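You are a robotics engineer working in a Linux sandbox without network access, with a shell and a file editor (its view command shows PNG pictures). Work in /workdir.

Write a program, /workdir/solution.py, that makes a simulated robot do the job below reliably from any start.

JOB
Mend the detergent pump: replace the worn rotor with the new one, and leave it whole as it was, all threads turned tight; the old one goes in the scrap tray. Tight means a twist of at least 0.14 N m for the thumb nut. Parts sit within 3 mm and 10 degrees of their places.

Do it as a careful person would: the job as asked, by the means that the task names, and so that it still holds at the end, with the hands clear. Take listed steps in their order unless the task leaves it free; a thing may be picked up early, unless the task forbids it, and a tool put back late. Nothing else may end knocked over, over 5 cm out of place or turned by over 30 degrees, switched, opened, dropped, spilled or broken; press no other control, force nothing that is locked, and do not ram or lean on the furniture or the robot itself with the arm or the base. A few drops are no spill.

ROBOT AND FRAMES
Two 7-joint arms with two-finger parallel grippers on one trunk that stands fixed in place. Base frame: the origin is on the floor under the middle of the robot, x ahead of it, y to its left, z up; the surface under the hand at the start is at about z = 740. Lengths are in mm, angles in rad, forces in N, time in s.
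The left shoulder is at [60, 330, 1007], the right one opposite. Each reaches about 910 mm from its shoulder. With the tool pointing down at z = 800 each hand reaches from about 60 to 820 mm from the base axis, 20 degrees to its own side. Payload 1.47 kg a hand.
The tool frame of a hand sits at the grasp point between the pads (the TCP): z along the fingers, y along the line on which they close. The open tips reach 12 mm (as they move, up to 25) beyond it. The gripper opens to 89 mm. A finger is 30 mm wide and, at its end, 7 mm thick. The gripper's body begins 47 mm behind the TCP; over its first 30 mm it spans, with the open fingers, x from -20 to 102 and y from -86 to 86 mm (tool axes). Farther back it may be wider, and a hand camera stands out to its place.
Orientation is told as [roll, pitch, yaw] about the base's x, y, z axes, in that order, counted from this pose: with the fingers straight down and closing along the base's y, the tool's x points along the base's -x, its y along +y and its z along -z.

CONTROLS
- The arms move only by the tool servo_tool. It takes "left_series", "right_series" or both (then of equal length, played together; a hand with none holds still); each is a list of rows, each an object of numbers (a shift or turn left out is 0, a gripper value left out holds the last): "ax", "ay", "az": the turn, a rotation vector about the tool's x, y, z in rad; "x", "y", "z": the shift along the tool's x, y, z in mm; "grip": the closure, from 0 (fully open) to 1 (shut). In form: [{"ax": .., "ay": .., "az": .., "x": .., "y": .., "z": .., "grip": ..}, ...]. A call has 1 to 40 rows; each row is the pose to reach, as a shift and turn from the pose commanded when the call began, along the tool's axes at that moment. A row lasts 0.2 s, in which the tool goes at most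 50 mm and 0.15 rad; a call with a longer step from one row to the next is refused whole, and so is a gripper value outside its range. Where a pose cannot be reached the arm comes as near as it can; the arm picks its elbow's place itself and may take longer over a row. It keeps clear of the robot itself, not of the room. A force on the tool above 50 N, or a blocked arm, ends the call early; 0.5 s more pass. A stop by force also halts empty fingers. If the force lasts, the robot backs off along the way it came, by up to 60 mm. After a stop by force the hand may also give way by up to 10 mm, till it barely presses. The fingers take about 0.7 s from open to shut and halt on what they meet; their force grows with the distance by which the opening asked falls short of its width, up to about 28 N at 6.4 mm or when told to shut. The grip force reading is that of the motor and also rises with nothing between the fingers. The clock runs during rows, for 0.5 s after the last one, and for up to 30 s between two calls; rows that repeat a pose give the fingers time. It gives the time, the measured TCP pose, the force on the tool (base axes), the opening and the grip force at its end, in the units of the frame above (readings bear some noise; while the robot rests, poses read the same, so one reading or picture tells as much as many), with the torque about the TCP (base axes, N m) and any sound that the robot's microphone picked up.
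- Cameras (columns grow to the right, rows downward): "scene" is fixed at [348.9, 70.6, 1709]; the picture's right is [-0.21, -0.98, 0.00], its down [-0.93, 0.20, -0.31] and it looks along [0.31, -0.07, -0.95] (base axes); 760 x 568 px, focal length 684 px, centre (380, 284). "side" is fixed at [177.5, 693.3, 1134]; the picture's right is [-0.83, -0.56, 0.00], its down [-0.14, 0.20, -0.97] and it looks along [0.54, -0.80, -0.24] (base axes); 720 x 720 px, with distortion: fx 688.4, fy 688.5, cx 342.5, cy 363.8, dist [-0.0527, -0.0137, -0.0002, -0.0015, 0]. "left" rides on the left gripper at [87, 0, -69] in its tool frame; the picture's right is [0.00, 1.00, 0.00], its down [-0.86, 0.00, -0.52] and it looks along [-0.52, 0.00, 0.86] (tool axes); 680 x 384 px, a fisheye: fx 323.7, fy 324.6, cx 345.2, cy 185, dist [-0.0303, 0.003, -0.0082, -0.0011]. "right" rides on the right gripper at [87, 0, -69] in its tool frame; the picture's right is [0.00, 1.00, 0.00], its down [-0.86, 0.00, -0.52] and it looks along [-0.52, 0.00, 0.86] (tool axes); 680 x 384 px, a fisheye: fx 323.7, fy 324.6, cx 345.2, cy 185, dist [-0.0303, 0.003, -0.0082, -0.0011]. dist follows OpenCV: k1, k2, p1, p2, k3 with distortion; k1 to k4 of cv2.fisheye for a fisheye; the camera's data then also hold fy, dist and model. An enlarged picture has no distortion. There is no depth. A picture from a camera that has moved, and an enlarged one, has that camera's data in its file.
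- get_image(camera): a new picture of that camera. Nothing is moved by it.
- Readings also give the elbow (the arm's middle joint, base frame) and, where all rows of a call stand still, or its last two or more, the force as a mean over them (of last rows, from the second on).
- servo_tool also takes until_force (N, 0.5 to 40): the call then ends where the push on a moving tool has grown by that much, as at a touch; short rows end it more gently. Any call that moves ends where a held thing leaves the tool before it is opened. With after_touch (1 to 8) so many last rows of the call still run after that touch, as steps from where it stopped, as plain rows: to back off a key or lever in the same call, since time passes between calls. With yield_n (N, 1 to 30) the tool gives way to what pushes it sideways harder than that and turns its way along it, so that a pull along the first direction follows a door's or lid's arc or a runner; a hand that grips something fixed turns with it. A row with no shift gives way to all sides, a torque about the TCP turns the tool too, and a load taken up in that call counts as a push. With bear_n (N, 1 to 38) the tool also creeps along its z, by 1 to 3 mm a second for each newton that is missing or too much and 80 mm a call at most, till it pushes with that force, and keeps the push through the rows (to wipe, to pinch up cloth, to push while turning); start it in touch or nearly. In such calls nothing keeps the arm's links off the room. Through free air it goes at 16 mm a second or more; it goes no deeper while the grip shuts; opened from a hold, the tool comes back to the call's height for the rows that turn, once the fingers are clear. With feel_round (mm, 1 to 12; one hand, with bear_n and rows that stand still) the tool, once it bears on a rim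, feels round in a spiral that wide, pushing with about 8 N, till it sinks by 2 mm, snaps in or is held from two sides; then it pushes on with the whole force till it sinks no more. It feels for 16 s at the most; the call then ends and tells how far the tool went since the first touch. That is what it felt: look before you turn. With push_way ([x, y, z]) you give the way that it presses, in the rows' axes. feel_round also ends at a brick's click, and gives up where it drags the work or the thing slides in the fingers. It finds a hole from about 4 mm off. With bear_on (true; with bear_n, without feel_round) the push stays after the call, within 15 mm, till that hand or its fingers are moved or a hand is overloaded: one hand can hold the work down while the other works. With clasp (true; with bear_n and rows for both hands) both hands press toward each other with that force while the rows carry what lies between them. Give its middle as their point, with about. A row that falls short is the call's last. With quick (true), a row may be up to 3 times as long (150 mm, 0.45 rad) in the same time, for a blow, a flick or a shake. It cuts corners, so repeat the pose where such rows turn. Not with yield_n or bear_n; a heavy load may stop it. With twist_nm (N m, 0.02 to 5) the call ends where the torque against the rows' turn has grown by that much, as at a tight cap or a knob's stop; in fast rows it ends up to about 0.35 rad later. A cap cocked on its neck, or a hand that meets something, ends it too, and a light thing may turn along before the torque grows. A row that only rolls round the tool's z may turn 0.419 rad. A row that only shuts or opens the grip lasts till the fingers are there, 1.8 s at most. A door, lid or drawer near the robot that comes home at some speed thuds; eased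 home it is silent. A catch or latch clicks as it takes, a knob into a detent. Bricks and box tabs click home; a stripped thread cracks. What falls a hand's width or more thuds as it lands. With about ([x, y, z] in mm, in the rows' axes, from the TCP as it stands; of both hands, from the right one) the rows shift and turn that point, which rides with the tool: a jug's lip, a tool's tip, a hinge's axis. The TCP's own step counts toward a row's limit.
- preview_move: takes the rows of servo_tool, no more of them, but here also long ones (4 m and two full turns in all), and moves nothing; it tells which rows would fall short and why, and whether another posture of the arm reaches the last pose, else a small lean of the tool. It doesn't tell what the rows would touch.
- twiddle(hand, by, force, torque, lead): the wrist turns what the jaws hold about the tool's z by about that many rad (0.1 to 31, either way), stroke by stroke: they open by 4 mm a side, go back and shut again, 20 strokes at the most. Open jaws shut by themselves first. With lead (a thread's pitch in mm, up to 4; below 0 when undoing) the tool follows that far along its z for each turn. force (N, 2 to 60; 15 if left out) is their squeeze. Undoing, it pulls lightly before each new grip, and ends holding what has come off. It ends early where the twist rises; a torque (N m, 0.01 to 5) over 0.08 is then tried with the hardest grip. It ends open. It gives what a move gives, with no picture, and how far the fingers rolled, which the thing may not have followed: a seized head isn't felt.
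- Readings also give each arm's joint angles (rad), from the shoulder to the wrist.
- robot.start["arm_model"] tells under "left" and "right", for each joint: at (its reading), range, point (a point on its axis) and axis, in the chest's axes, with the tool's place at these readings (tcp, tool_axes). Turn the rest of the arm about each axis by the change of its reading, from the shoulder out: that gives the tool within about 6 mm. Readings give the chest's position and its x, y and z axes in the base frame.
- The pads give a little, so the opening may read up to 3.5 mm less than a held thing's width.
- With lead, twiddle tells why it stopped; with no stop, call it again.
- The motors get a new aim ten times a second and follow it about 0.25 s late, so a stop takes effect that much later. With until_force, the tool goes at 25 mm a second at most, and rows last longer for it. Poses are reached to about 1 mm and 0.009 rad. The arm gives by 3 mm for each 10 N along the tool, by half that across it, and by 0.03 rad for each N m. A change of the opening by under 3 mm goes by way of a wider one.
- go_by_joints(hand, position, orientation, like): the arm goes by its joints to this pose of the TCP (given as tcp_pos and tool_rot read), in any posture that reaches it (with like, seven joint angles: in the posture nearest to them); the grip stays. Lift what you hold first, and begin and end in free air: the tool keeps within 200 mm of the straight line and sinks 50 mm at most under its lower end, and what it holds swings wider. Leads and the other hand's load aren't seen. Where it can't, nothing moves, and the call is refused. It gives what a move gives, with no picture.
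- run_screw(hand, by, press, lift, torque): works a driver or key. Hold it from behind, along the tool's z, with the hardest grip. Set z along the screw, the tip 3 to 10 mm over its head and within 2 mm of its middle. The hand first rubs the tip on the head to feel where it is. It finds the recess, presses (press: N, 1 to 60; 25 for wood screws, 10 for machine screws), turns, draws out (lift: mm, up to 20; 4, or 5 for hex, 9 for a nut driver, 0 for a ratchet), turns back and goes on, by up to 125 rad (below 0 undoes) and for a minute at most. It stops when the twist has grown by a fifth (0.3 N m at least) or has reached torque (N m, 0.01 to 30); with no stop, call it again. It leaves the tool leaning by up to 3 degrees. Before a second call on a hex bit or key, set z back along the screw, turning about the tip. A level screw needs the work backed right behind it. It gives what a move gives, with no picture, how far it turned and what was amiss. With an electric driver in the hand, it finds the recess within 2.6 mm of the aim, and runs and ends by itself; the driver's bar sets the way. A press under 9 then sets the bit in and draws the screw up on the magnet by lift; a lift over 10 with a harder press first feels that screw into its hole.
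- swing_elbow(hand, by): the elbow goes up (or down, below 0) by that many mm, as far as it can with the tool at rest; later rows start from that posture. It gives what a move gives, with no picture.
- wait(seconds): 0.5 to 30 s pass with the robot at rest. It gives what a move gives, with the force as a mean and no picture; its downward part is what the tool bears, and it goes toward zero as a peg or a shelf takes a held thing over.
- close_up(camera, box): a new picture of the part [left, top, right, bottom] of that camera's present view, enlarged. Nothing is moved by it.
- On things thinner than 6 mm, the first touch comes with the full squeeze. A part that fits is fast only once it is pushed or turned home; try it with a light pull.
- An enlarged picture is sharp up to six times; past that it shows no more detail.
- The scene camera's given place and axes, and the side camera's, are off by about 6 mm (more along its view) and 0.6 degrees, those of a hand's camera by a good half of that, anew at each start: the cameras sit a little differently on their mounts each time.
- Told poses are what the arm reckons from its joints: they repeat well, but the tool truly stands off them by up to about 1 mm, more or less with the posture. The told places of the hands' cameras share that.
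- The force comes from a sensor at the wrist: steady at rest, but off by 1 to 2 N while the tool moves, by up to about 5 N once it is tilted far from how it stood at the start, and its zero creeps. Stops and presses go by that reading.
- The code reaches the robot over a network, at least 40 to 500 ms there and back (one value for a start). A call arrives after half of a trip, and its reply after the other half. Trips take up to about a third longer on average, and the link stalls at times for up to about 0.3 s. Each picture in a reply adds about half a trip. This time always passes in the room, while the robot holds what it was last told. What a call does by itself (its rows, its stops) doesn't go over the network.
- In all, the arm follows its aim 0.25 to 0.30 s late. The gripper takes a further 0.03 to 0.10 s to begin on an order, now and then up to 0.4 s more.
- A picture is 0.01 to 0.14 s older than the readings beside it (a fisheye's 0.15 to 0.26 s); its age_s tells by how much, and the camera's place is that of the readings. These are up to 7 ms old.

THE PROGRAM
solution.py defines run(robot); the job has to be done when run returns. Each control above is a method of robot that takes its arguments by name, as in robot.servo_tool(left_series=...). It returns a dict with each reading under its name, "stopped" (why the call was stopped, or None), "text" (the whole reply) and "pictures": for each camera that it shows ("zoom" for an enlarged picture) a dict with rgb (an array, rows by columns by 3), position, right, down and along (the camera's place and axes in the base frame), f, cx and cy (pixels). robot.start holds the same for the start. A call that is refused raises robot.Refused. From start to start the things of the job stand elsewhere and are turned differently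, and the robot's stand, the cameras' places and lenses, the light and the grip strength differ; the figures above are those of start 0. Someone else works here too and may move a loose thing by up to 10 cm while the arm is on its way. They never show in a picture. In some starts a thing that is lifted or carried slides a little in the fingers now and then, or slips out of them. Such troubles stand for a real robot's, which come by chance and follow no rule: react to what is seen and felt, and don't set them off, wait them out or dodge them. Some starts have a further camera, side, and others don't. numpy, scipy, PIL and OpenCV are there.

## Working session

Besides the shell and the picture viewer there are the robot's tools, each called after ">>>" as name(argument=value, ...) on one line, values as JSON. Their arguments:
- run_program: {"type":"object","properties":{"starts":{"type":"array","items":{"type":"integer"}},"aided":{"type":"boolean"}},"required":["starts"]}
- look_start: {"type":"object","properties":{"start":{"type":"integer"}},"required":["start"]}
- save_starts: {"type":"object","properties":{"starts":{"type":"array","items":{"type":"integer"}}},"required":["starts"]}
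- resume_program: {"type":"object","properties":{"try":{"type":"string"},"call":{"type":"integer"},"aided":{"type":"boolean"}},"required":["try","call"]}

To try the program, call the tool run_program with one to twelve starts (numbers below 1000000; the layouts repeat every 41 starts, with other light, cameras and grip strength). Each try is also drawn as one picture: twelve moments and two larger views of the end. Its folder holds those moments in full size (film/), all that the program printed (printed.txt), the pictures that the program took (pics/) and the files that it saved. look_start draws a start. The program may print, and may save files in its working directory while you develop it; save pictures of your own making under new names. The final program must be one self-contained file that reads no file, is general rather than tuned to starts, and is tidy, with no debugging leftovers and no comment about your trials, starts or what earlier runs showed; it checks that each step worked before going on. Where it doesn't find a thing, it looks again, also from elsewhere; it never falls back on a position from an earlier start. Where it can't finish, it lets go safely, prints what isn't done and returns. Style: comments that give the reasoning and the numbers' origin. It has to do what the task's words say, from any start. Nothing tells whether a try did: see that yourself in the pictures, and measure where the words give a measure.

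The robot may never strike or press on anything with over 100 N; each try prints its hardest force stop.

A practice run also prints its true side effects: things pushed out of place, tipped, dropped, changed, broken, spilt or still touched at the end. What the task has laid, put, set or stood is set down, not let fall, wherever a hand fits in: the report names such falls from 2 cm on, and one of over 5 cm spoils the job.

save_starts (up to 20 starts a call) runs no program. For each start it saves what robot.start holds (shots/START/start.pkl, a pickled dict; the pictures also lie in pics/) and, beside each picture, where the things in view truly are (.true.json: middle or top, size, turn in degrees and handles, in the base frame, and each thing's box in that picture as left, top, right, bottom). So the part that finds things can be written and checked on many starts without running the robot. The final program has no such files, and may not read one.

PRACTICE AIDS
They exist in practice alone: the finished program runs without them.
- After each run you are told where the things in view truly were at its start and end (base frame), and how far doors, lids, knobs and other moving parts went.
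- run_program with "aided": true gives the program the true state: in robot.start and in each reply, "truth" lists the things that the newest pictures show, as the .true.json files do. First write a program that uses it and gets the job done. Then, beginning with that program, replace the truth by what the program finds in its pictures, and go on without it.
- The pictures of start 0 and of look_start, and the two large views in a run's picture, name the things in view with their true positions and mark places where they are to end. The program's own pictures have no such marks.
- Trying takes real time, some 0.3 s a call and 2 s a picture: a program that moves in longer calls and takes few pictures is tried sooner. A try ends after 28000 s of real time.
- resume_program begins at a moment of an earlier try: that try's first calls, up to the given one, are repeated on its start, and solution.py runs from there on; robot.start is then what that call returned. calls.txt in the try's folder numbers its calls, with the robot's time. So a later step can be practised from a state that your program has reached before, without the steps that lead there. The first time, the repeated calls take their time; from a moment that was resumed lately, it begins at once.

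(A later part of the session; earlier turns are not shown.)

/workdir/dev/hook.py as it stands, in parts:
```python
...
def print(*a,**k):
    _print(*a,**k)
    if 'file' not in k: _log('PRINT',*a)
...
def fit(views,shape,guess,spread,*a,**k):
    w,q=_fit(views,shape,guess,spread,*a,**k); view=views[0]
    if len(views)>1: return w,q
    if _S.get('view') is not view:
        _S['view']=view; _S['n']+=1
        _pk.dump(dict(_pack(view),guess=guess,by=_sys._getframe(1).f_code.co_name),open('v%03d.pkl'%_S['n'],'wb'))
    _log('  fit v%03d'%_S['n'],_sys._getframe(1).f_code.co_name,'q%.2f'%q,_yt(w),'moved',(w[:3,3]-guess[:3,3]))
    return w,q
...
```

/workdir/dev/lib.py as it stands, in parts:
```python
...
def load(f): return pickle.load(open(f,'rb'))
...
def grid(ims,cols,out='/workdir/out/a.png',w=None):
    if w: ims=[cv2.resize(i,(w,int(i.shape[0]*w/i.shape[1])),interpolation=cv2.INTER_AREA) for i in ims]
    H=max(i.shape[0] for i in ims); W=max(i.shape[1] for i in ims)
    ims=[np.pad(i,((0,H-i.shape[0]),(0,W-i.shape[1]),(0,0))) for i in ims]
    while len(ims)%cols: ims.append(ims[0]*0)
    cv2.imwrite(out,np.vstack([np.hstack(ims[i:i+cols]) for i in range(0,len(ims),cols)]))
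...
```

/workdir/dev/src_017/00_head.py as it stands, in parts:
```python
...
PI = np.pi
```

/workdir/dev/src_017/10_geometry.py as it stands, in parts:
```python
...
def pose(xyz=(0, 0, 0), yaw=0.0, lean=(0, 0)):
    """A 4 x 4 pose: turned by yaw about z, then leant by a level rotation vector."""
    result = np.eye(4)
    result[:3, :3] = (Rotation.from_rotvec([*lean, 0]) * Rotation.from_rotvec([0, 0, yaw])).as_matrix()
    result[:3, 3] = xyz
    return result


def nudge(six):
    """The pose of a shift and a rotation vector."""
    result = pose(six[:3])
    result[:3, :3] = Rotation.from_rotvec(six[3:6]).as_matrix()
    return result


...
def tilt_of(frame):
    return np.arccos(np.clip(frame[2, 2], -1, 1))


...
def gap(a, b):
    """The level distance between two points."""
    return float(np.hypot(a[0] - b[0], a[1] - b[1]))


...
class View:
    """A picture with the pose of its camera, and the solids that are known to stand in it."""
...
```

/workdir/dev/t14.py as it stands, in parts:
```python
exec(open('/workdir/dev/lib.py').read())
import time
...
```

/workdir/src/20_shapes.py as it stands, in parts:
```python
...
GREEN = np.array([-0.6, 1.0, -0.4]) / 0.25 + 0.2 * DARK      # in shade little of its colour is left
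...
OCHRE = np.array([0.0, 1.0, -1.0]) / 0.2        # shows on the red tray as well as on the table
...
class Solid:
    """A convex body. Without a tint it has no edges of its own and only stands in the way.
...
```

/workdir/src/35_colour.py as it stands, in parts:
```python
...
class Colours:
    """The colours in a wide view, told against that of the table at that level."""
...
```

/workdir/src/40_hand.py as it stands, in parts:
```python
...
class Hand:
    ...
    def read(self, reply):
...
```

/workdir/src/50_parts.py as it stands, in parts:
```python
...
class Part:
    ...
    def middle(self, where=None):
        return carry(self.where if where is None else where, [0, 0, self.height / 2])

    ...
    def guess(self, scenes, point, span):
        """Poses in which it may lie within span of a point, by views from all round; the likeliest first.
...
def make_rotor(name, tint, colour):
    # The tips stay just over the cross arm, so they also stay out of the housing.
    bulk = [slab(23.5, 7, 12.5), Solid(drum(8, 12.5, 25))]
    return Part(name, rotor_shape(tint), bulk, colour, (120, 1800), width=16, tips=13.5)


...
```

>>> run_program(starts=[41,42,43,44,45,46,47,48,16,17,18,19], aided=true)

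```text
start 41: the program ran to its end; ended at 331 s after 161 calls; force stops 0; side effects: none; picture: runs/018_start41/film.png
truly, at the start (base frame, mm): new rotor middle [572.0, -35.0, 753.0], turned -40.0 degrees; pump cover middle [620.0, 110.0, 809.0], turned -90.0 degrees; thumb nut middle [620.0, 158.0, 810.0], turned -90.0 degrees; thumb nut middle [620.0, 62.0, 810.0], turned -90.0 degrees; worn rotor middle [620.0, 110.0, 799.0], turned -90.0 degrees; scrap tray top [655.0, -158.0, 744.0], turned 175.0 degrees; scrap tray middle [655.0, -158.0, 754.0], turned 175.0 degrees
truly, at the end (base frame, mm): new rotor middle [572.0, -36.0, 753.0], turned -39.0 degrees; pump cover middle [455.0, 120.0, 751.0], turned -135.0 degrees; thumb nut middle [562.0, 189.0, 748.0], turned -126.0 degrees; thumb nut middle [551.0, 7.0, 750.0], turned -92.0 degrees; worn rotor middle [620.0, 110.0, 799.0], turned -90.0 degrees; scrap tray top [655.0, -158.0, 744.0], turned 175.0 degrees; scrap tray middle [655.0, -158.0, 754.0], turned 175.0 degrees

start 42: the program ran to its end; ended at 285 s after 157 calls; force stops 0; side effects: none; picture: runs/018_start42/film.png
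truly, at the start (base frame, mm): new rotor middle [762.0, -146.0, 753.0], turned 40.0 degrees; pump cover middle [670.0, 60.0, 809.0], turned -90.0 degrees; thumb nut middle [670.0, 108.0, 810.0], turned -90.0 degrees; thumb nut middle [670.0, 12.0, 810.0], turned -90.0 degrees; worn rotor middle [670.0, 60.0, 799.0], turned -90.0 degrees; scrap tray top [598.0, -144.0, 744.0], turned -118.0 degrees; scrap tray middle [598.0, -144.0, 754.0], turned -118.0 degrees
truly, at the end (base frame, mm): new rotor middle [762.0, -146.0, 753.0], turned 40.0 degrees; pump cover middle [539.0, 36.0, 751.0], turned -104.0 degrees; thumb nut middle [635.0, 333.0, 748.0], turned -9.0 degrees; thumb nut middle [578.0, 12.0, 748.0], turned -102.0 degrees; worn rotor middle [670.0, 60.0, 799.0], turned -90.0 degrees; scrap tray top [598.0, -144.0, 744.0], turned -118.0 degrees; scrap tray middle [598.0, -144.0, 754.0], turned -118.0 degrees; leaflet middle [971.0, 124.0, 873.0], turned -77.0 degrees

start 43: the program ran to its end; ended at 360 s after 161 calls; force stops 0; side effects: none; picture: runs/018_start43/film.png
truly, at the start (base frame, mm): new rotor middle [649.0, 76.0, 753.0], turned -67.0 degrees; pump cover middle [670.0, 210.0, 809.0], turned -90.0 degrees; thumb nut middle [670.0, 258.0, 810.0], turned -90.0 degrees; thumb nut middle [670.0, 162.0, 810.0], turned -90.0 degrees; worn rotor middle [670.0, 210.0, 799.0], turned -90.0 degrees; scrap tray top [799.0, -25.0, 744.0], turned -125.0 degrees
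truly, at the end (base frame, mm): new rotor middle [649.0, 76.0, 753.0], turned -67.0 degrees; pump cover middle [670.0, 210.0, 809.0], turned -90.0 degrees; thumb nut middle [615.0, 303.0, 748.0], turned 156.0 degrees; thumb nut middle [614.0, 144.0, 750.0], turned -101.0 degrees; worn rotor middle [670.0, 210.0, 799.0], turned -90.0 degrees; scrap tray top [799.0, -25.0, 744.0], turned -125.0 degrees; scrap tray middle [799.0, -25.0, 754.0], turned -125.0 degrees; leaflet middle [998.0, 319.0, 873.0], turned -74.0 degrees

start 44: the program ran to its end; ended at 406 s after 201 calls; force stops 0; side effects: dp worn was dropped, not set down; picture: runs/018_start44/film.png
truly, at the start (base frame, mm): new rotor middle [688.0, 54.0, 753.0], turned 2.0 degrees; pump cover middle [620.0, 260.0, 809.0], turned -90.0 degrees; thumb nut middle [620.0, 308.0, 810.0], turned -90.0 degrees; thumb nut middle [620.0, 212.0, 810.0], turned -90.0 degrees; worn rotor middle [620.0, 260.0, 799.0], turned -90.0 degrees; scrap tray top [565.0, -11.0, 744.0], turned -70.0 degrees; scrap tray middle [565.0, -11.0, 754.0], turned -70.0 degrees
truly, at the end (base frame, mm): new rotor middle [553.0, 162.0, 748.0], turned 23.0 degrees; pump cover middle [440.0, 261.0, 751.0], turned -128.0 degrees; thumb nut middle [560.0, 336.0, 748.0], turned -101.0 degrees; thumb nut middle [536.0, 188.0, 748.0], turned -156.0 degrees; worn rotor middle [568.0, 211.0, 752.0], turned 100.0 degrees; scrap tray top [565.0, -11.0, 744.0], turned -70.0 degrees; scrap tray middle [565.0, -11.0, 754.0], turned -70.0 degrees; leaflet middle [922.0, 293.0, 873.0], turned -89.0 degrees

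start 45: the program ran to its end; ended at 321 s after 157 calls; force stops 0; side effects: none; picture: runs/018_start45/film.png
truly, at the start (base frame, mm): new rotor middle [517.0, 8.0, 753.0], turned -82.0 degrees; pump cover middle [620.0, 210.0, 809.0], turned -90.0 degrees; thumb nut middle [620.0, 258.0, 810.0], turned -90.0 degrees; thumb nut middle [620.0, 162.0, 810.0], turned -90.0 degrees; worn rotor middle [620.0, 210.0, 799.0], turned -90.0 degrees; scrap tray top [687.0, 40.0, 744.0], turned 154.0 degrees; scrap tray middle [687.0, 40.0, 754.0], turned 154.0 degrees
truly, at the end (base frame, mm): new rotor middle [517.0, 8.0, 753.0], turned -82.0 degrees; pump cover middle [520.0, 220.0, 759.0], turned -92.0 degrees; thumb nut middle [535.0, 284.0, 749.0], turned -109.0 degrees; thumb nut middle [455.0, 193.0, 748.0], turned 150.0 degrees; worn rotor middle [620.0, 210.0, 799.0], turned -90.0 degrees; scrap tray top [687.0, 40.0, 744.0], turned 154.0 degrees; scrap tray middle [687.0, 40.0, 754.0], turned 154.0 degrees; leaflet middle [901.0, 190.0, 873.0], turned -89.0 degrees

start 46: the program crashed; ended at 287 s after 152 calls; force stops 0; side effects: none; picture: runs/018_start46/film.png
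truly, at the start (base frame, mm): new rotor middle [595.0, 23.0, 753.0], turned -17.0 degrees; pump cover middle [570.0, 210.0, 809.0], turned -90.0 degrees; thumb nut middle [570.0, 258.0, 810.0], turned -90.0 degrees; thumb nut middle [570.0, 162.0, 810.0], turned -90.0 degrees; worn rotor middle [570.0, 210.0, 799.0], turned -90.0 degrees; scrap tray top [736.0, -116.0, 744.0], turned -112.0 degrees
truly, at the end (base frame, mm): new rotor middle [595.0, 23.0, 753.0], turned -17.0 degrees; pump cover middle [440.0, 100.0, 751.0], turned -150.0 degrees; thumb nut middle [467.0, 215.0, 748.0], turned -125.0 degrees; thumb nut middle [380.0, 89.0, 752.0], turned -112.0 degrees; worn rotor middle [570.0, 210.0, 799.0], turned -90.0 degrees; scrap tray top [736.0, -116.0, 744.0], turned -112.0 degrees; scrap tray middle [736.0, -116.0, 754.0], turned -112.0 degrees; leaflet middle [880.0, 329.0, 873.0], turned -111.0 degrees
Traceback (most recent call last):
  File "solution.py", line 1628, in run
    collect(j.worn,lambda:j.travel(h,above(j.drop_pose(h),34)),rng.uniform(0.0,0.25))
    ~~~~~~~^^^^^^^^^^^^^^^^^^^^^^^^^^^^^^^^^^^^^^^^^^^^^^^^^^^^^^^^^^^^^^^^^^^^^^^^^^
  File "solution.py", line 1606, in collect
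    h.rise(max(j.level+150-h.aim[2,3],5)); h.look()
    ~~~~~~^^^^^^^^^^^^^^^^^^^^^^^^^^^^^^^
  File "solution.py", line 614, in rise
    self.follow(self.line(self.aim, 2)[0] + np.outer([0, 1], [0, 0, by, 0, 0, 0]), opening)
    ~~~~~~~~~~~^^^^^^^^^^^^^^^^^^^^^^^^^^^^^^^^^^^^^^^^^^^^^^^^^^^^^^^^^^^^^^^^^^^^^^^^^^^^
  File "solution.py", line 596, in follow
    raise Mishap(f"the {self.side} arm was stopped: {stopped}")
<run_path>.Mishap: the left arm was stopped: the arm fell short

start 47: the program ran to its end; ended at 276 s after 157 calls; force stops 0; side effects: none; picture: runs/018_start47/film.png
truly, at the start (base frame, mm): new rotor middle [542.0, -6.0, 753.0], turned 39.0 degrees; pump cover middle [570.0, 160.0, 809.0], turned -90.0 degrees; thumb nut middle [570.0, 208.0, 810.0], turned -90.0 degrees; thumb nut middle [570.0, 112.0, 810.0], turned -90.0 degrees; worn rotor middle [570.0, 160.0, 799.0], turned -90.0 degrees; scrap tray top [636.0, -135.0, 744.0], turned -72.0 degrees; scrap tray middle [636.0, -135.0, 754.0], turned -72.0 degrees
truly, at the end (base frame, mm): new rotor middle [542.0, -6.0, 753.0], turned 39.0 degrees; pump cover middle [429.0, 169.0, 752.0], turned -94.0 degrees; thumb nut middle [292.0, 416.0, 750.0], turned 159.0 degrees; thumb nut middle [428.0, 143.0, 750.0], turned 155.0 degrees; worn rotor middle [570.0, 160.0, 799.0], turned -90.0 degrees; scrap tray top [636.0, -135.0, 744.0], turned -72.0 degrees; scrap tray middle [636.0, -135.0, 754.0], turned -72.0 degrees; leaflet middle [868.0, 118.0, 873.0], turned -86.0 degrees

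start 48: the program ran to its end; ended at 275 s after 157 calls; force stops 0; side effects: none; picture: runs/018_start48/film.png
truly, at the start (base frame, mm): new rotor middle [572.0, -39.0, 753.0], turned -170.0 degrees; pump cover middle [570.0, 210.0, 809.0], turned -90.0 degrees; thumb nut middle [570.0, 258.0, 810.0], turned -90.0 degrees; thumb nut middle [570.0, 162.0, 810.0], turned -90.0 degrees; worn rotor middle [570.0, 210.0, 799.0], turned -90.0 degrees; scrap tray top [652.0, 93.0, 744.0], turned 68.0 degrees; scrap tray middle [652.0, 93.0, 754.0], turned 68.0 degrees
truly, at the end (base frame, mm): new rotor middle [572.0, -39.0, 753.0], turned -170.0 degrees; pump cover middle [571.0, 211.0, 809.0], turned -90.0 degrees; thumb nut middle [597.0, 503.0, 750.0], turned 122.0 degrees; thumb nut middle [583.0, 96.0, 748.0], turned -137.0 degrees; worn rotor middle [570.0, 210.0, 799.0], turned -90.0 degrees; scrap tray top [652.0, 93.0, 744.0], turned 68.0 degrees; scrap tray middle [652.0, 93.0, 754.0], turned 68.0 degrees; leaflet middle [904.0, 181.0, 873.0], turned -85.0 degrees

start 16: the program ran to its end; ended at 274 s after 158 calls; force stops 0; side effects: none; picture: runs/018_start16/film.png
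truly, at the start (base frame, mm): new rotor middle [666.0, -43.0, 753.0], turned -102.0 degrees; pump cover middle [620.0, 160.0, 809.0], turned -90.0 degrees; thumb nut middle [620.0, 208.0, 810.0], turned -90.0 degrees; thumb nut middle [620.0, 112.0, 810.0], turned -90.0 degrees; worn rotor middle [620.0, 160.0, 799.0], turned -90.0 degrees; scrap tray top [518.0, -18.0, 744.0], turned -44.0 degrees; scrap tray middle [518.0, -18.0, 754.0], turned -44.0 degrees
truly, at the end (base frame, mm): new rotor middle [666.0, -43.0, 753.0], turned -102.0 degrees; pump cover middle [522.0, 158.0, 763.0], turned -101.0 degrees; thumb nut middle [523.0, 284.0, 748.0], turned 127.0 degrees; thumb nut middle [526.0, 131.0, 748.0], turned 95.0 degrees; worn rotor middle [620.0, 160.0, 799.0], turned -90.0 degrees; scrap tray top [518.0, -18.0, 744.0], turned -44.0 degrees; scrap tray middle [518.0, -18.0, 754.0], turned -44.0 degrees; leaflet middle [882.0, 184.0, 873.0], turned -100.0 degrees

start 17: the program crashed; ended at 345 s after 151 calls; force stops 0; side effects: none; picture: runs/018_start17/film.png
truly, at the start (base frame, mm): new rotor middle [570.0, 352.0, 753.0], turned -44.0 degrees; pump cover middle [570.0, 210.0, 809.0], turned -90.0 degrees; thumb nut middle [570.0, 258.0, 810.0], turned -90.0 degrees; thumb nut middle [570.0, 162.0, 810.0], turned -90.0 degrees; worn rotor middle [570.0, 210.0, 799.0], turned -90.0 degrees; scrap tray top [681.0, 3.0, 744.0], turned -53.0 degrees; scrap tray middle [681.0, 3.0, 754.0], turned -53.0 degrees; leaflet middle [790.0, 376.0, 873.0], turned -94.0 degrees
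truly, at the end (base frame, mm): new rotor middle [570.0, 352.0, 753.0], turned -44.0 degrees; pump cover middle [393.0, 212.0, 751.0], turned -137.0 degrees; thumb nut middle [465.0, 289.0, 750.0], turned -95.0 degrees; thumb nut middle [358.0, 180.0, 752.0], turned -60.0 degrees; worn rotor middle [647.0, 181.0, 748.0], turned 118.0 degrees; scrap tray top [681.0, 3.0, 744.0], turned -53.0 degrees; scrap tray middle [681.0, 3.0, 754.0], turned -53.0 degrees; leaflet middle [790.0, 376.0, 873.0], turned -94.0 degrees
Traceback (most recent call last):
  File "solution.py", line 1628, in run
    collect(j.worn,lambda:j.travel(h,above(j.drop_pose(h),34)),rng.uniform(0.0,0.25))
    ~~~~~~~^^^^^^^^^^^^^^^^^^^^^^^^^^^^^^^^^^^^^^^^^^^^^^^^^^^^^^^^^^^^^^^^^^^^^^^^^^
  File "solution.py", line 1606, in collect
    h.rise(max(j.level+150-h.aim[2,3],5)); h.look()
    ~~~~~~^^^^^^^^^^^^^^^^^^^^^^^^^^^^^^^
  File "solution.py", line 614, in rise
    self.follow(self.line(self.aim, 2)[0] + np.outer([0, 1], [0, 0, by, 0, 0, 0]), opening)
    ~~~~~~~~~~~^^^^^^^^^^^^^^^^^^^^^^^^^^^^^^^^^^^^^^^^^^^^^^^^^^^^^^^^^^^^^^^^^^^^^^^^^^^^
  File "solution.py", line 596, in follow
    raise Mishap(f"the {self.side} arm was stopped: {stopped}")
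<run_path>.Mishap: the left arm was stopped: the arm fell short

start 18: the program ran to its end; ended at 268 s after 148 calls; force stops 0; side effects: none; picture: runs/018_start18/film.png
truly, at the start (base frame, mm): new rotor middle [472.0, 192.0, 753.0], turned -70.0 degrees; pump cover middle [570.0, 160.0, 809.0], turned -90.0 degrees; thumb nut middle [570.0, 208.0, 810.0], turned -90.0 degrees; thumb nut middle [570.0, 112.0, 810.0], turned -90.0 degrees; worn rotor middle [570.0, 160.0, 799.0], turned -90.0 degrees; scrap tray top [582.0, -159.0, 744.0], turned -136.0 degrees; scrap tray middle [582.0, -159.0, 754.0], turned -136.0 degrees
truly, at the end (base frame, mm): new rotor middle [472.0, 192.0, 753.0], turned -70.0 degrees; pump cover middle [458.0, 115.0, 757.0], turned -116.0 degrees; thumb nut middle [542.0, 255.0, 748.0], turned -95.0 degrees; thumb nut middle [509.0, 90.0, 748.0], turned -86.0 degrees; worn rotor middle [570.0, 160.0, 799.0], turned -90.0 degrees; scrap tray top [582.0, -159.0, 744.0], turned -136.0 degrees; scrap tray middle [582.0, -159.0, 754.0], turned -136.0 degrees; leaflet middle [825.0, 263.0, 873.0], turned -82.0 degrees

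start 19: the program crashed; ended at 336 s after 182 calls; force stops 0; side effects: none; picture: runs/018_start19/film.png
truly, at the start (base frame, mm): new rotor middle [700.0, -177.0, 753.0], turned -26.0 degrees; pump cover middle [620.0, 160.0, 809.0], turned -90.0 degrees; thumb nut middle [620.0, 208.0, 810.0], turned -90.0 degrees; thumb nut middle [620.0, 112.0, 810.0], turned -90.0 degrees; worn rotor middle [620.0, 160.0, 799.0], turned -90.0 degrees; scrap tray top [725.0, -42.0, 744.0], turned -94.0 degrees
truly, at the end (base frame, mm): new rotor middle [682.0, -128.0, 753.0], turned -29.0 degrees; pump cover middle [441.0, 164.0, 751.0], turned -140.0 degrees; thumb nut middle [566.0, 318.0, 748.0], turned -89.0 degrees; thumb nut middle [381.0, 149.0, 752.0], turned -94.0 degrees; worn rotor middle [619.0, 146.0, 797.0], turned -125.0 degrees; scrap tray top [725.0, -42.0, 744.0], turned -94.0 degrees; scrap tray middle [725.0, -42.0, 754.0], turned -94.0 degrees
Traceback (most recent call last):
  File "solution.py", line 1629, in run
    j.take(j.new,h)
    ~~~~~~^^^^^^^^^
  File "solution.py", line 1097, in take
    self.pick(self.use(mover), part, False)
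    ~~~~~~~~~^^^^^^^^^^^^^^^^^^^^^^^^^^^^^^
  File "solution.py", line 1117, in pick
    self.spot(hand, part, 12)
    ~~~~~~~~~^^^^^^^^^^^^^^^^
  File "solution.py", line 1567, in g
    r=f(s,*a,**k); after(s,r,*a,**k); return r
  File "solution.py", line 1027, in spot
    raise Mishap(f"the {part.name} is not where it was")
<run_path>.Mishap: the new rotor is not where it was
```

```bash
cd /workdir; for d in runs/018_*; do echo "== $d $(ls $d | grep -c fell)"; grep -E 'FELL|DROP|MISHAP' $d/log.txt | sed -E "s/\[\('.*//; s/'size.*'yaw'/yaw/; s/'box.*//; s/\{'name': '[a-z ]*', //" | cut -c1-170; done
```

```text
== runs/018_start16 3
 115.1 c58 DROP at row 4 of 22
 121.0 c60 MISHAP the thumb nut slipped out of the fingers 
 122.8 c62 FELL thumb nut ['centre': [533.0, 134.0, 748.0], yaw: 100.0, 'tilt': 180, 'foot_top_z': [740.0, 756.0]}]
 217.7 c113 DROP at row 1 of 22
 223.6 c115 MISHAP the thumb nut slipped out of the fingers 
 225.4 c117 FELL thumb nut ['centre': [523.0, 284.0, 748.0], yaw: 127.0, 'tilt': 180, 'foot_top_z': [740.0, 756.0]}]
 252.0 c138 DROP at row 3 of 13
 256.1 c140 MISHAP the cover slipped out of the fingers 
 257.9 c142 FELL cover ['centre': [522.0, 158.0, 763.0], yaw: -101.0, 'tilt': 12, 'foot_top_z': [740.0, 786.0]}]
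== runs/018_start17 2
 137.3 c57 DROP at row 1 of 21
 143.9 c59 MISHAP the thumb nut slipped out of the fingers 
 146.2 c61 FELL thumb nut ['centre': [570.0, 162.0, 816.0], yaw: -12.0, 'tilt': 0, 'foot_top_z': [808.0, 824.0]}]
 264.6 c111 DROP at row 13 of 20
 271.0 c113 MISHAP the thumb nut slipped out of the fingers 
 273.2 c115 FELL thumb nut ['centre': [465.0, 289.0, 750.0], yaw: -95.0, 'tilt': 90, 'foot_top_z': [736.0, 765.0]}]
 337.7 c148 DROP at row 3 of 15
 342.8 c150 MISHAP the worn rotor slipped out of the fingers 
 344.2 c151 MISHAP the left arm was stopped: the arm fell short 
== runs/018_start18 2
 117.7 c58 DROP at row 11 of 23
 123.9 c60 MISHAP the thumb nut slipped out of the fingers 
 125.8 c62 FELL thumb nut ['centre': [509.0, 90.0, 748.0], yaw: -86.0, 'tilt': 0, 'foot_top_z': [740.0, 756.0]}]
 135.4 c70 MISHAP the left camera can't get near enough 
 206.2 c103 DROP at row 11 of 22
 212.2 c105 MISHAP the thumb nut slipped out of the fingers 
 214.0 c107 FELL thumb nut ['centre': [542.0, 255.0, 748.0], yaw: -95.0, 'tilt': 0, 'foot_top_z': [740.0, 756.0]}]
 243.6 c128 DROP at row 7 of 14
 248.0 c130 MISHAP the cover slipped out of the fingers 
 249.8 c132 FELL cover ['centre': [458.0, 115.0, 757.0], yaw: -116.0, 'tilt': 6, 'foot_top_z': [740.0, 774.0]}]
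== runs/018_start19 3
 121.5 c59 DROP at row 5 of 22
 127.6 c61 MISHAP the thumb nut slipped out of the fingers 
 129.5 c63 FELL thumb nut ['centre': [594.0, 105.0, 810.0], yaw: -44.0, 'tilt': 0, 'foot_top_z': [802.0, 818.0]}]
 226.2 c113 DROP at row 9 of 22
 232.3 c115 MISHAP the thumb nut slipped out of the fingers 
 234.4 c117 FELL thumb nut ['centre': [566.0, 318.0, 748.0], yaw: -89.0, 'tilt': 0, 'foot_top_z': [740.0, 756.0]}]
 284.0 c150 DROP at row 2 of 20
 289.7 c152 MISHAP the worn rotor slipped out of the fingers 
 291.4 c154 FELL worn rotor ['centre': [619.0, 146.0, 797.0], yaw: -125.0, 'tilt': 109, 'foot_top_z': [778.0, 817.0]}]
 335.3 c182 MISHAP the new rotor is not where it was 
== runs/018_start41 3
 132.7 c58 DROP at row 9 of 22
 139.1 c60 MISHAP the thumb nut slipped out of the fingers 
 141.2 c62 FELL thumb nut ['centre': [551.0, 7.0, 750.0], yaw: -92.0, 'tilt': 54, 'foot_top_z': [733.0, 766.0]}]
 258.7 c116 DROP at row 11 of 22
 265.1 c118 MISHAP the thumb nut slipped out of the fingers 
 267.2 c120 FELL thumb nut ['centre': [562.0, 189.0, 748.0], yaw: -126.0, 'tilt': 0, 'foot_top_z': [740.0, 756.0]}]
 301.5 c141 DROP at row 2 of 13
 306.1 c143 MISHAP the cover slipped out of the fingers 
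 308.3 c145 FELL cover ['centre': [455.0, 120.0, 751.0], yaw: -135.0, 'tilt': 180, 'foot_top_z': [740.0, 762.0]}]
== runs/018_start42 3
 121.3 c58 DROP at row 12 of 21
 127.1 c60 MISHAP the thumb nut slipped out of the fingers 
 129.0 c62 FELL thumb nut ['centre': [581.0, 17.0, 748.0], yaw: -101.0, 'tilt': 0, 'foot_top_z': [740.0, 756.0]}]
 224.9 c112 DROP at row 6 of 20
 230.5 c114 MISHAP the thumb nut slipped out of the fingers 
 232.4 c116 FELL thumb nut ['centre': [635.0, 333.0, 748.0], yaw: -9.0, 'tilt': 180, 'foot_top_z': [740.0, 756.0]}]
 261.2 c137 DROP at row 2 of 13
 265.4 c139 MISHAP the cover slipped out of the fingers 
 267.3 c141 FELL cover ['centre': [539.0, 36.0, 751.0], yaw: -104.0, 'tilt': 180, 'foot_top_z': [740.0, 762.0]}]
== runs/018_start43 3
 155.3 c62 DROP at row 9 of 20
 161.7 c64 MISHAP the thumb nut slipped out of the fingers 
 163.9 c66 FELL thumb nut ['centre': [614.0, 144.0, 750.0], yaw: -101.0, 'tilt': 54, 'foot_top_z': [733.0, 766.0]}]
 280.8 c116 DROP at row 12 of 20
 287.3 c118 MISHAP the thumb nut slipped out of the fingers 
 289.5 c120 FELL thumb nut ['centre': [565.0, 317.0, 748.0], yaw: 159.0, 'tilt': 180, 'foot_top_z': [740.0, 756.0]}]
 327.4 c141 DROP at row 1 of 13
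 332.4 c143 MISHAP the cover slipped out of the fingers 
 334.7 c145 FELL cover ['centre': [670.0, 210.0, 809.0], yaw: -90.0, 'tilt': 0, 'foot_top_z': [798.0, 820.0]}]
== runs/018_start44 4
 142.3 c62 DROP at row 15 of 23
 149.1 c64 MISHAP the thumb nut slipped out of the fingers 
 151.1 c66 FELL thumb nut ['centre': [537.0, 190.0, 748.0], yaw: -157.0, 'tilt': 0, 'foot_top_z': [740.0, 756.0]}]
 259.5 c116 DROP at row 12 of 22
 265.9 c118 MISHAP the thumb nut slipped out of the fingers 
 268.0 c120 FELL thumb nut ['centre': [560.0, 336.0, 748.0], yaw: -101.0, 'tilt': 0, 'foot_top_z': [740.0, 756.0]}]
 325.9 c153 DROP at row 3 of 17
 331.4 c155 MISHAP the worn rotor slipped out of the fingers 
 333.4 c157 FELL worn rotor ['centre': [568.0, 211.0, 752.0], yaw: 100.0, 'tilt': 180, 'foot_top_z': [740.0, 765.0]}]
 377.0 c181 DROP at row 11 of 18
 382.7 c183 MISHAP the new rotor slipped out of the fingers 
 384.6 c185 FELL new rotor ['centre': [553.0, 162.0, 748.0], yaw: 23.0, 'tilt': 89, 'foot_top_z': [740.0, 756.0]}]
== runs/018_start45 3
 132.3 c58 DROP at row 1 of 23
 139.0 c60 MISHAP the thumb nut slipped out of the fingers 
 141.1 c62 FELL thumb nut ['centre': [620.0, 162.0, 816.0], yaw: -17.0, 'tilt': 0, 'foot_top_z': [808.0, 824.0]}]
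 249.3 c112 DROP at row 14 of 22
 255.8 c114 MISHAP the thumb nut slipped out of the fingers 
 257.9 c116 FELL thumb nut ['centre': [538.0, 283.0, 748.0], yaw: -112.0, 'tilt': 0, 'foot_top_z': [740.0, 756.0]}]
 292.1 c137 DROP at row 5 of 13
 296.8 c139 MISHAP the cover slipped out of the fingers 
 298.9 c141 FELL cover ['centre': [520.0, 220.0, 759.0], yaw: -92.0, 'tilt': 8, 'foot_top_z': [740.0, 778.0]}]
== runs/018_start46 2
 118.0 c58 DROP at row 5 of 24
 124.4 c60 MISHAP the thumb nut slipped out of the fingers 
 126.3 c62 FELL thumb nut ['centre': [549.0, 152.0, 810.0], yaw: -52.0, 'tilt': 0, 'foot_top_z': [802.0, 818.0]}]
 222.1 c112 DROP at row 16 of 25
 228.7 c114 MISHAP the thumb nut slipped out of the fingers 
 230.5 c116 FELL thumb nut ['centre': [467.0, 215.0, 748.0], yaw: -125.0, 'tilt': 0, 'foot_top_z': [740.0, 756.0]}]
 278.8 c149 DROP at row 0 of 22
 285.6 c151 MISHAP the worn rotor slipped out of the fingers 
 286.6 c152 MISHAP the left arm was stopped: the arm fell short 
== runs/018_start47 3
 115.8 c58 DROP at row 3 of 23
 121.9 c60 MISHAP the thumb nut slipped out of the fingers 
 123.7 c62 FELL thumb nut ['centre': [557.0, 108.0, 810.0], yaw: -28.0, 'tilt': 0, 'foot_top_z': [802.0, 818.0]}]
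 216.8 c112 DROP at row 8 of 22
 222.9 c114 MISHAP the thumb nut slipped out of the fingers 
 224.7 c116 FELL thumb nut ['centre': [292.0, 416.0, 750.0], yaw: 159.0, 'tilt': 54, 'foot_top_z': [733.0, 766.0]}]
 253.4 c137 DROP at row 2 of 13
 257.6 c139 MISHAP the cover slipped out of the fingers 
 259.4 c141 FELL cover ['centre': [429.0, 169.0, 752.0], yaw: -94.0, 'tilt': 176, 'foot_top_z': [737.0, 767.0]}]
== runs/018_start48 3
 113.5 c58 DROP at row 6 of 24
 119.8 c60 MISHAP the thumb nut slipped out of the fingers 
 121.6 c62 FELL thumb nut ['centre': [545.0, 151.0, 810.0], yaw: -55.0, 'tilt': 0, 'foot_top_z': [802.0, 818.0]}]
 216.5 c112 DROP at row 7 of 22
 222.4 c114 MISHAP the thumb nut slipped out of the fingers 
 224.2 c116 FELL thumb nut ['centre': [597.0, 503.0, 750.0], yaw: 122.0, 'tilt': 90, 'foot_top_z': [736.0, 765.0]}]
 252.4 c137 DROP at row 1 of 13
 256.6 c139 MISHAP the cover slipped out of the fingers 
 258.4 c141 FELL cover ['centre': [571.0, 211.0, 809.0], yaw: -90.0, 'tilt': 0, 'foot_top_z': [798.0, 820.0]}]
```

```bash
cd /workdir && for s in 46 17; do grep -B7 -m1 'fell short' runs/018_start$s/log.txt | cut -c1-420; echo; done
```

```text
 275.2 c147    . l 7 {'until_force': 5} [570.8, 208.8, 825.1] j [ 2.68 -0.49 -2.38  1.98 -0.45  0.84  2.11] w 32.0 F [-0.4, -0.1, -0.1] M [0.03, -0.06, 0.01]  
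 276.3 c148    . l 1  [570.7, 208.9, 824.9] j [ 2.68 -0.49 -2.38  1.98 -0.45  0.84  2.11] w 16.0 F [-0.6, -0.3, 0.0] M [0.05, -0.07, 0.01]  
 278.8 c149    . l 9 {'until_force': 14} [570.2, 209.0, 842.2] j [ 2.65 -0.46 -2.35  1.98 -0.42  0.87  2.09] w 16.0 F [-0.3, -0.8, -0.4] M [0.12, -0.03, 0.01]  
 278.8 c149 DROP at row 0 of 22
 285.6 c151    . l 1  [696.6, -52.1, 820.1] j [ 3.06 -1.49 -1.61  1.1  -1.61  1.31  0.8 ] w 0.0 F [1.1, -0.2, 0.4] M [0.03, 0.17, 0.0]  
 285.6 c151 MISHAP the worn rotor slipped out of the fingers [('new rotor', [595.0, 23.0, 753.0], -17.0, 0), ('pump cover', [440.0, 100.0, 751.0], -150.0, 0), ('thumb nut', [467.0, 215.0, 748.0], -125.0, 0), ('thumb nut', [380.0, 89.0, 752.0], -112.0, 0), ('worn rotor', [570.0, 210.0, 799.0], -90.0, 0), ('scrap tray', [736.0, -116.0, 754.0], -112.0, 0)]
 286.6 c152    . l 5  [697.2, -51.3, 844.2] j [ 3.06 -1.45 -1.59  1.09 -1.58  1.34  0.79] w 0.0 F [0.7, -0.3, 0.3] M [0.05, 0.11, 0.0]  left hand out of reach, approached as far as the arm can: row 2 (row 2: joint 1 at its end (1 is at the shoulder); short by 11.0 mm and 0.0 rad)
 286.6 c152 MISHAP the left arm was stopped: the arm fell short [('new rotor', [595.0, 23.0, 753.0], -17.0, 0), ('pump cover', [440.0, 100.0, 751.0], -150.0, 0), ('thumb nut', [467.0, 215.0, 748.0], -125.0, 0), ('thumb nut', [380.0, 89.0, 752.0], -112.0, 0), ('worn rotor', [570.0, 210.0, 799.0], -90.0, 0), ('scrap tray', [736.0, -116.0, 754.0], -112.0, 0)]

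 333.4 c146    . l 7 {'until_force': 5} [569.9, 209.9, 825.0] j [ 2.59 -0.53 -2.28  1.98 -0.52  0.87  2.17] w 32.0 F [0.2, -0.5, -0.4] M [0.08, 0.04, 0.0]  
 334.9 c147    . l 1  [569.8, 209.9, 825.0] j [ 2.58 -0.53 -2.28  1.98 -0.52  0.87  2.17] w 16.0 F [0.2, -0.3, -0.4] M [0.04, 0.04, 0.01]  
 337.7 c148    . l 9 {'until_force': 14} [569.5, 209.7, 842.0] j [ 2.56 -0.5  -2.25  1.97 -0.49  0.9   2.15] w 16.0 F [0.3, -0.5, -0.6] M [0.06, 0.04, 0.0]  
 337.7 c148 DROP at row 3 of 15
 342.8 c150    . l 1  [671.3, 18.2, 815.6] j [ 3.06 -1.44 -1.62  0.99 -1.44  1.6   2.02] w 0.0 F [0.2, -0.6, -0.9] M [0.08, 0.04, 0.01]  
 342.8 c150 MISHAP the worn rotor slipped out of the fingers [('new rotor', [570.0, 352.0, 753.0], -44.0, 0), ('pump cover', [393.0, 212.0, 751.0], -137.0, 0), ('thumb nut', [465.0, 289.0, 750.0], -95.0, 90), ('thumb nut', [358.0, 180.0, 752.0], -60.0, 0), ('worn rotor', [647.0, 181.0, 748.0], 118.0, 89), ('scrap tray', [681.0, 3.0, 754.0], -53.0, 0)]
 344.2 c151    . l 5  [671.5, 18.5, 830.8] j [ 3.07 -1.42 -1.61  0.98 -1.43  1.62  2.01] w 0.0 F [0.0, -0.6, -1.1] M [0.09, 0.0, 0.01]  left hand out of reach, approached as far as the arm can: row 2 (row 2: joint 1 at its end (1 is at the shoulder); short by 22.0 mm and 0.0 rad)
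 344.2 c151 MISHAP the left arm was stopped: the arm fell short [('new rotor', [570.0, 352.0, 753.0], -44.0, 0), ('pump cover', [393.0, 212.0, 751.0], -137.0, 0), ('thumb nut', [465.0, 289.0, 750.0], -95.0, 90), ('thumb nut', [358.0, 180.0, 752.0], -60.0, 0), ('worn rotor', [647.0, 181.0, 748.0], 118.0, 89), ('scrap tray', [681.0, 3.0, 754.0], -53.0, 0)]
```

```bash
cd /workdir && cat >> dev/lib.py <<'E'
def unpack(p):
    lens=dict(p['lens']); lens['rgb']=cv2.imdecode(p['png'],1)
    return View(lens,p['camera'],[(Solid(c),w) for c,w in p['hiders']])
def part_of(name):
    return {'thumb nut':make_nut,'cover':make_cover,'worn rotor':lambda:make_rotor("worn rotor", OCHRE, "brown"),'new rotor':lambda:make_rotor("new rotor", GREEN, "green")}[name]()
def bgr(v): return np.ascontiguousarray(v.lens['rgb'][...,::-1])
E
cat > dev/t15.py <<'E'
exec(open('/workdir/dev/lib.py').read())
ims=[]
for f in sorted(glob.glob('runs/018_*/fell*.pkl')):
    d=load(f)
    if d['name']=='thumb nut': continue
    im=bgr(unpack(d['near'][1])); cv2.putText(im,f[9:-4]+' t%d'%d['true']['tilt'],(10,40),0,1.2,(0,0,255),2); ims.append(im)
grid(ims,4,w=440)
E
python dev/t15.py
```

```text
(no output)
```

View /workdir/out/a.png

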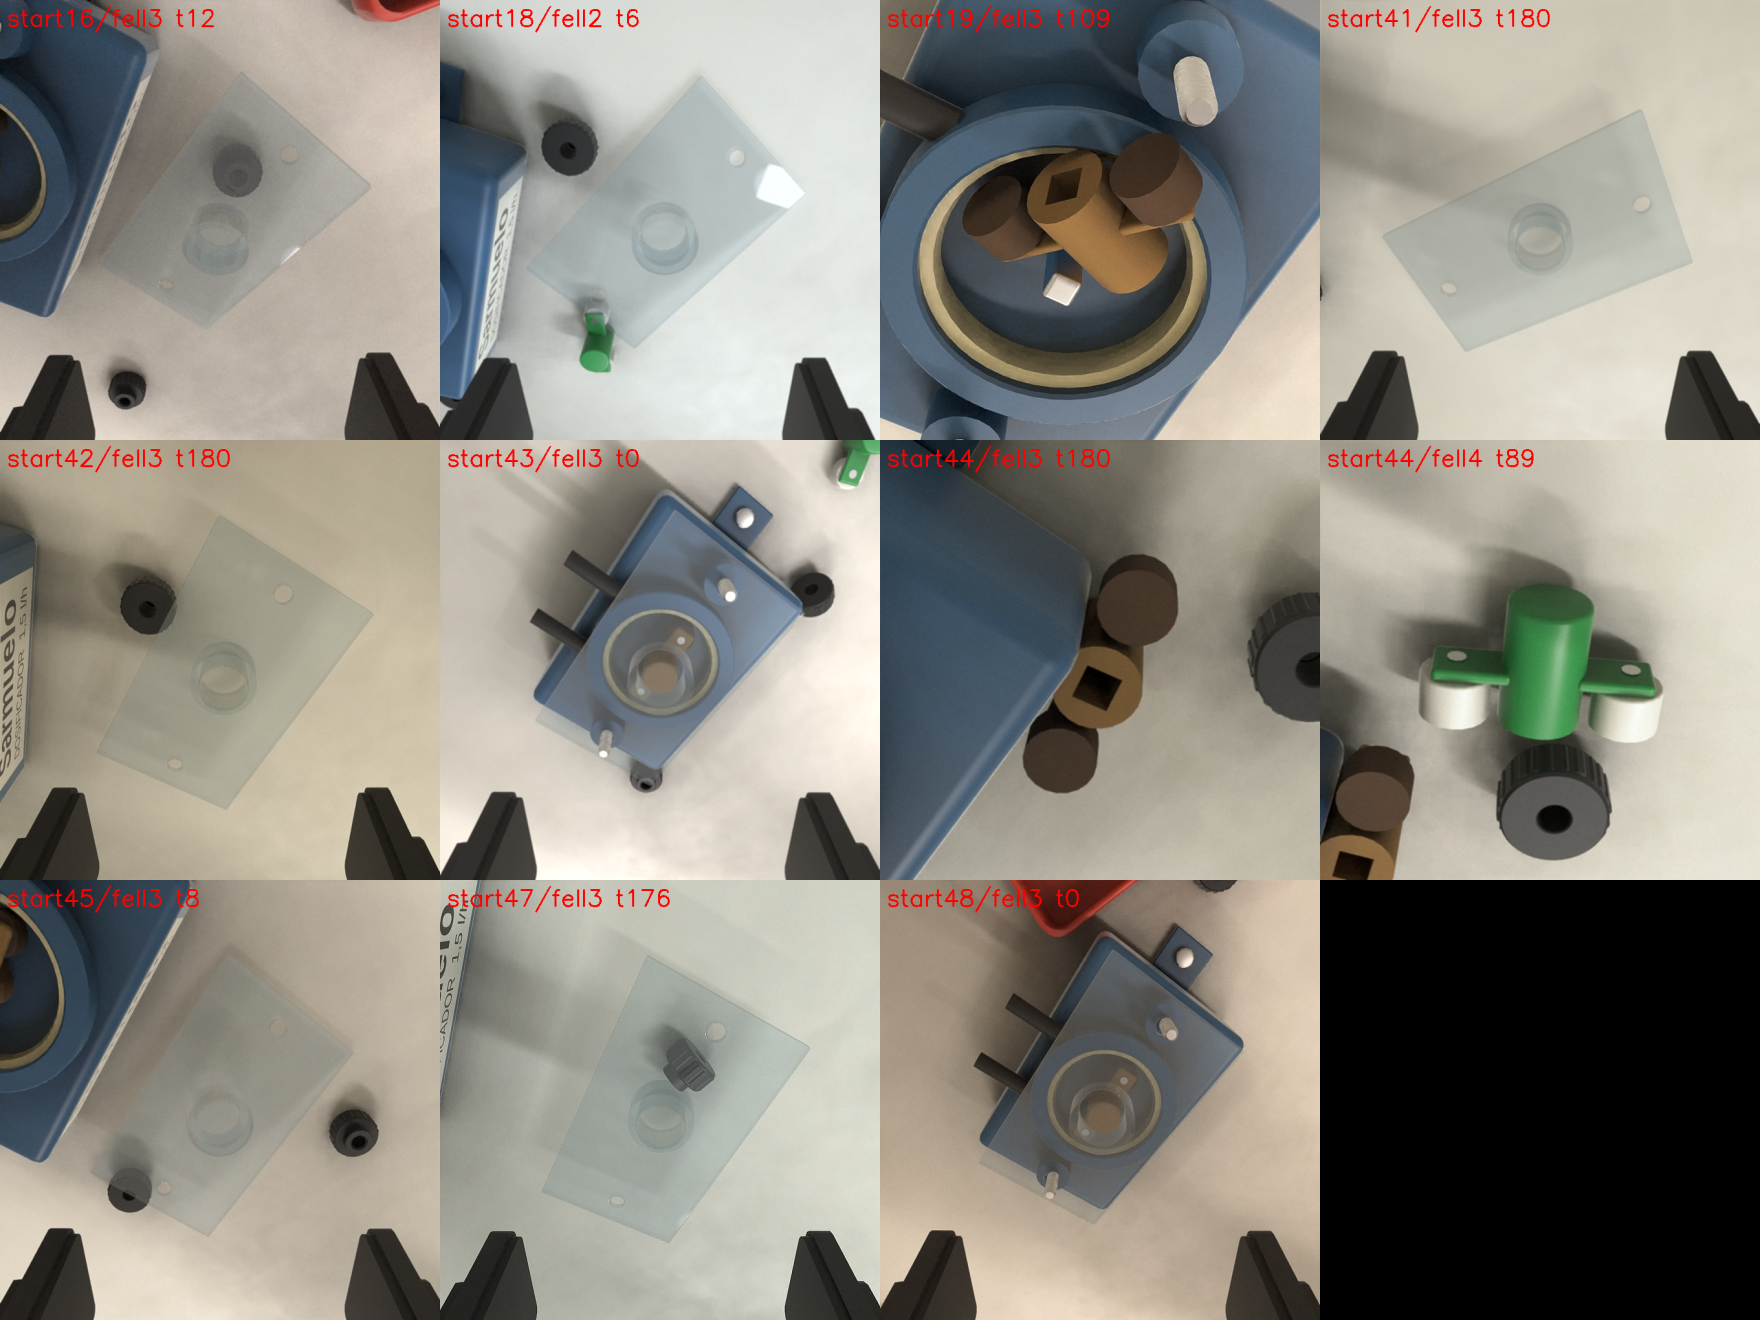

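```bash
cd /workdir && cat > dev/t16.py <<'E'
exec(open('/workdir/dev/lib.py').read())
import time
only=sys.argv[1] if len(sys.argv)>1 else ''
def flip(part,w): return w@pose([0,0,part.pivot])@nudge([0,0,0,PI,0,0])@pose([0,0,-part.pivot])
for f in sorted(glob.glob('runs/018_*/fell*.pkl')):
    d=load(f)
    if only not in d['name']: continue
    part=part_of(d['name']); part.pivot={'c':2,'t':11}.get(d['name'][0],12); c=np.array(d['true']['centre'],float)
    wide=[unpack(p) for p in d['wide']]; near=[unpack(p) for p in d['near']]
    t0=time.time(); scenes=[Colours(v,d['level']) for v in wide]
    G=part.guess(scenes,np.r_[c[:2]+[20,-15],d['level']+45],80); t1=time.time()
    G=[g for g in G if gap(part.middle(g),c)<40][:8]
    R=[]
    for g in G:
        for g2 in (g,flip(part,g)):
            w=g2
            for reach in (4,1.5): w,q=fit(near,part.shape_anywhere,w,[3,3,3,0.3,0.3,0 if part.round else 0.3],reach,pose(part.middle(w))@np.diag([1,1,1,1.])if 0 else w@pose([0,0,part.height/2]))
            R.append((q,w))
    R.sort(key=lambda r:-r[0]); t2=time.time()
    print(f[9:-4],d['name'],'T z%.0f t%d'%(c[2]-740,d['true']['tilt']),'n',len(G),'%.0f+%.0fs'%(t1-t0,t2-t1),' | '.join('q%.2f d%.1f t%.0f'%(q,np.linalg.norm(part.middle(w)-c),np.degrees(tilt_of(w))) for q,w in R[:1]+R[2:3]+R[5:6]+[r for r in R if abs(tilt_of(r[1])-tilt_of(R[0][1]))>0.5][:1]),flush=True)
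E
python dev/t16.py
```

```text
start16/fell1 thumb nut T z8 t180 n 8 2+3s q0.94 d0.8 t179 | q0.82 d5.1 t1 | q0.59 d2.1 t124 | q0.82 d5.1 t1
start16/fell2 thumb nut T z8 t180 n 8 2+4s q0.99 d1.2 t179 | q0.65 d2.4 t137 | q0.50 d3.9 t72 | q0.86 d4.9 t1
start16/fell3 cover T z23 t12 n 8 4+5s q0.68 d1.1 t12 | q0.67 d1.1 t12 | q0.67 d1.1 t12 | q0.51 d16.9 t168
start17/fell1 thumb nut T z76 t0 n 8 2+4s q0.86 d6.0 t179 | q0.84 d0.3 t0 | q0.69 d6.0 t166 | q0.85 d0.3 t0
start17/fell2 thumb nut T z10 t90 n 8 2+3s q0.93 d0.7 t90 | q0.92 d0.7 t90 | q0.92 d0.7 t90
start18/fell1 thumb nut T z8 t0 n 8 2+4s q0.80 d0.4 t1 | q0.75 d6.0 t176 | q0.43 d1.8 t41 | q0.75 d6.0 t176
start18/fell2 cover T z17 t6 n 8 4+4s q0.84 d1.1 t6 | q0.84 d1.1 t6 | q0.84 d1.1 t6 | q0.55 d17.0 t174
start19/fell1 thumb nut T z70 t0 n 8 2+3s q0.98 d0.6 t1 | q0.98 d0.6 t0 | q0.97 d5.6 t179 | q0.98 d5.6 t179
start19/fell2 thumb nut T z8 t0 n 8 2+3s q0.98 d5.7 t180 | q0.98 d0.4 t0 | q0.97 d0.4 t1 | q0.98 d0.4 t0
start19/fell3 worn rotor T z57 t109 n 8 2+4s q0.73 d1.7 t111 | q0.72 d1.8 t111 | q0.71 d1.8 t111 | q0.50 d1.1 t73
start41/fell1 thumb nut T z10 t54 n 8 2+4s q0.74 d0.8 t52 | q0.66 d5.1 t129 | q0.46 d3.9 t119 | q0.66 d5.1 t129
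start41/fell2 thumb nut T z8 t0 n 8 2+4s q0.92 d6.0 t180 | q0.90 d0.7 t0 | q0.60 d5.1 t135 | q0.90 d0.7 t0
start41/fell3 cover T z11 t180 n 8 4+5s q0.82 d0.7 t180 | q0.82 d0.7 t180 | q0.82 d0.7 t180 | q0.56 d18.9 t0
start42/fell1 thumb nut T z8 t0 n 8 2+4s q0.88 d0.7 t0 | q0.88 d0.7 t0 | q0.58 d5.3 t143 | q0.88 d6.3 t180
start42/fell2 thumb nut T z8 t180 n 8 2+4s q0.60 d1.2 t150 | q0.51 d2.9 t123 | q0.47 d3.2 t89 | q0.49 d3.3 t79
start42/fell3 cover T z11 t180 n 8 4+6s q0.58 d1.4 t180 | q0.58 d1.4 t180 | q0.57 d1.4 t180 | q0.39 d19.4 t0
start43/fell1 thumb nut T z10 t54 n 8 2+3s q0.79 d0.8 t53 | q0.78 d0.8 t53 | q0.78 d0.8 t53 | q0.71 d5.2 t128
start43/fell2 thumb nut T z8 t180 n 0 2+0s 
start43/fell3 cover T z69 t0 n 2 4+2s q0.16 d61.2 t36 | q0.08 d35.3 t33 | q0.16 d75.5 t145
start44/fell1 thumb nut T z8 t0 n 8 2+3s q0.95 d5.6 t180 | q0.93 d1.0 t0 | q0.59 d4.7 t135 | q0.93 d1.0 t0
start44/fell2 thumb nut T z8 t0 n 8 2+4s q0.65 d5.1 t135 | q0.62 d5.1 t135 | q0.52 d3.7 t102 | q0.52 d3.7 t102
start44/fell3 worn rotor T z12 t180 n 8 2+5s q0.18 d16.0 t93 | q0.17 d5.0 t101 | q0.16 d2.7 t98
start44/fell4 new rotor T z8 t89 n 8 2+4s q0.70 d1.3 t91 | q0.69 d1.2 t90 | q0.67 d1.3 t92
start45/fell1 thumb nut T z76 t0 n 8 2+3s q0.95 d6.1 t179 | q0.93 d0.3 t0 | q0.85 d6.1 t175 | q0.95 d0.3 t0
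start45/fell2 thumb nut T z8 t0 n 8 2+4s q0.97 d5.9 t179 | q0.62 d5.3 t134 | q0.48 d4.3 t104 | q0.96 d0.4 t0
start45/fell3 cover T z19 t8 n 8 4+4s q0.78 d1.3 t8 | q0.78 d1.3 t8 | q0.78 d1.3 t8 | q0.56 d16.7 t172
start46/fell1 thumb nut T z70 t0 n 8 2+3s q0.97 d6.2 t179 | q0.95 d0.6 t0 | q0.79 d0.6 t3 | q0.96 d0.6 t0
start46/fell2 thumb nut T z8 t0 n 8 2+3s q0.86 d6.7 t174 | q0.55 d5.5 t124 | q0.45 d4.3 t86 | q0.57 d5.7 t129
start47/fell1 thumb nut T z70 t0 n 8 2+3s q0.91 d6.2 t178 | q0.89 d0.4 t1 | q0.78 d6.2 t170 | q0.90 d0.3 t1
start47/fell2 thumb nut T z10 t54 n 8 2+4s q0.88 d0.4 t54 | q0.49 d4.1 t124 | q0.47 d4.2 t126 | q0.75 d5.8 t127
start47/fell3 cover T z12 t176 n 8 3+4s q0.82 d1.0 t176 | q0.82 d1.0 t176 | q0.82 d1.0 t176 | q0.55 d19.1 t4
start48/fell1 thumb nut T z70 t0 n 8 2+3s q0.96 d5.6 t179 | q0.96 d5.6 t180 | q0.95 d5.6 t179 | q0.96 d0.4 t0
start48/fell2 thumb nut T z10 t90 n 8 2+4s q0.41 d3.8 t113 | q0.39 d3.8 t113 | q0.35 d3.7 t95 | q0.34 d3.1 t67
start48/fell3 cover T z69 t0 n 8 4+7s q0.22 d19.5 t140 | q0.19 d29.8 t133 | q0.15 d40.5 t25 | q0.21 d22.2 t37
```

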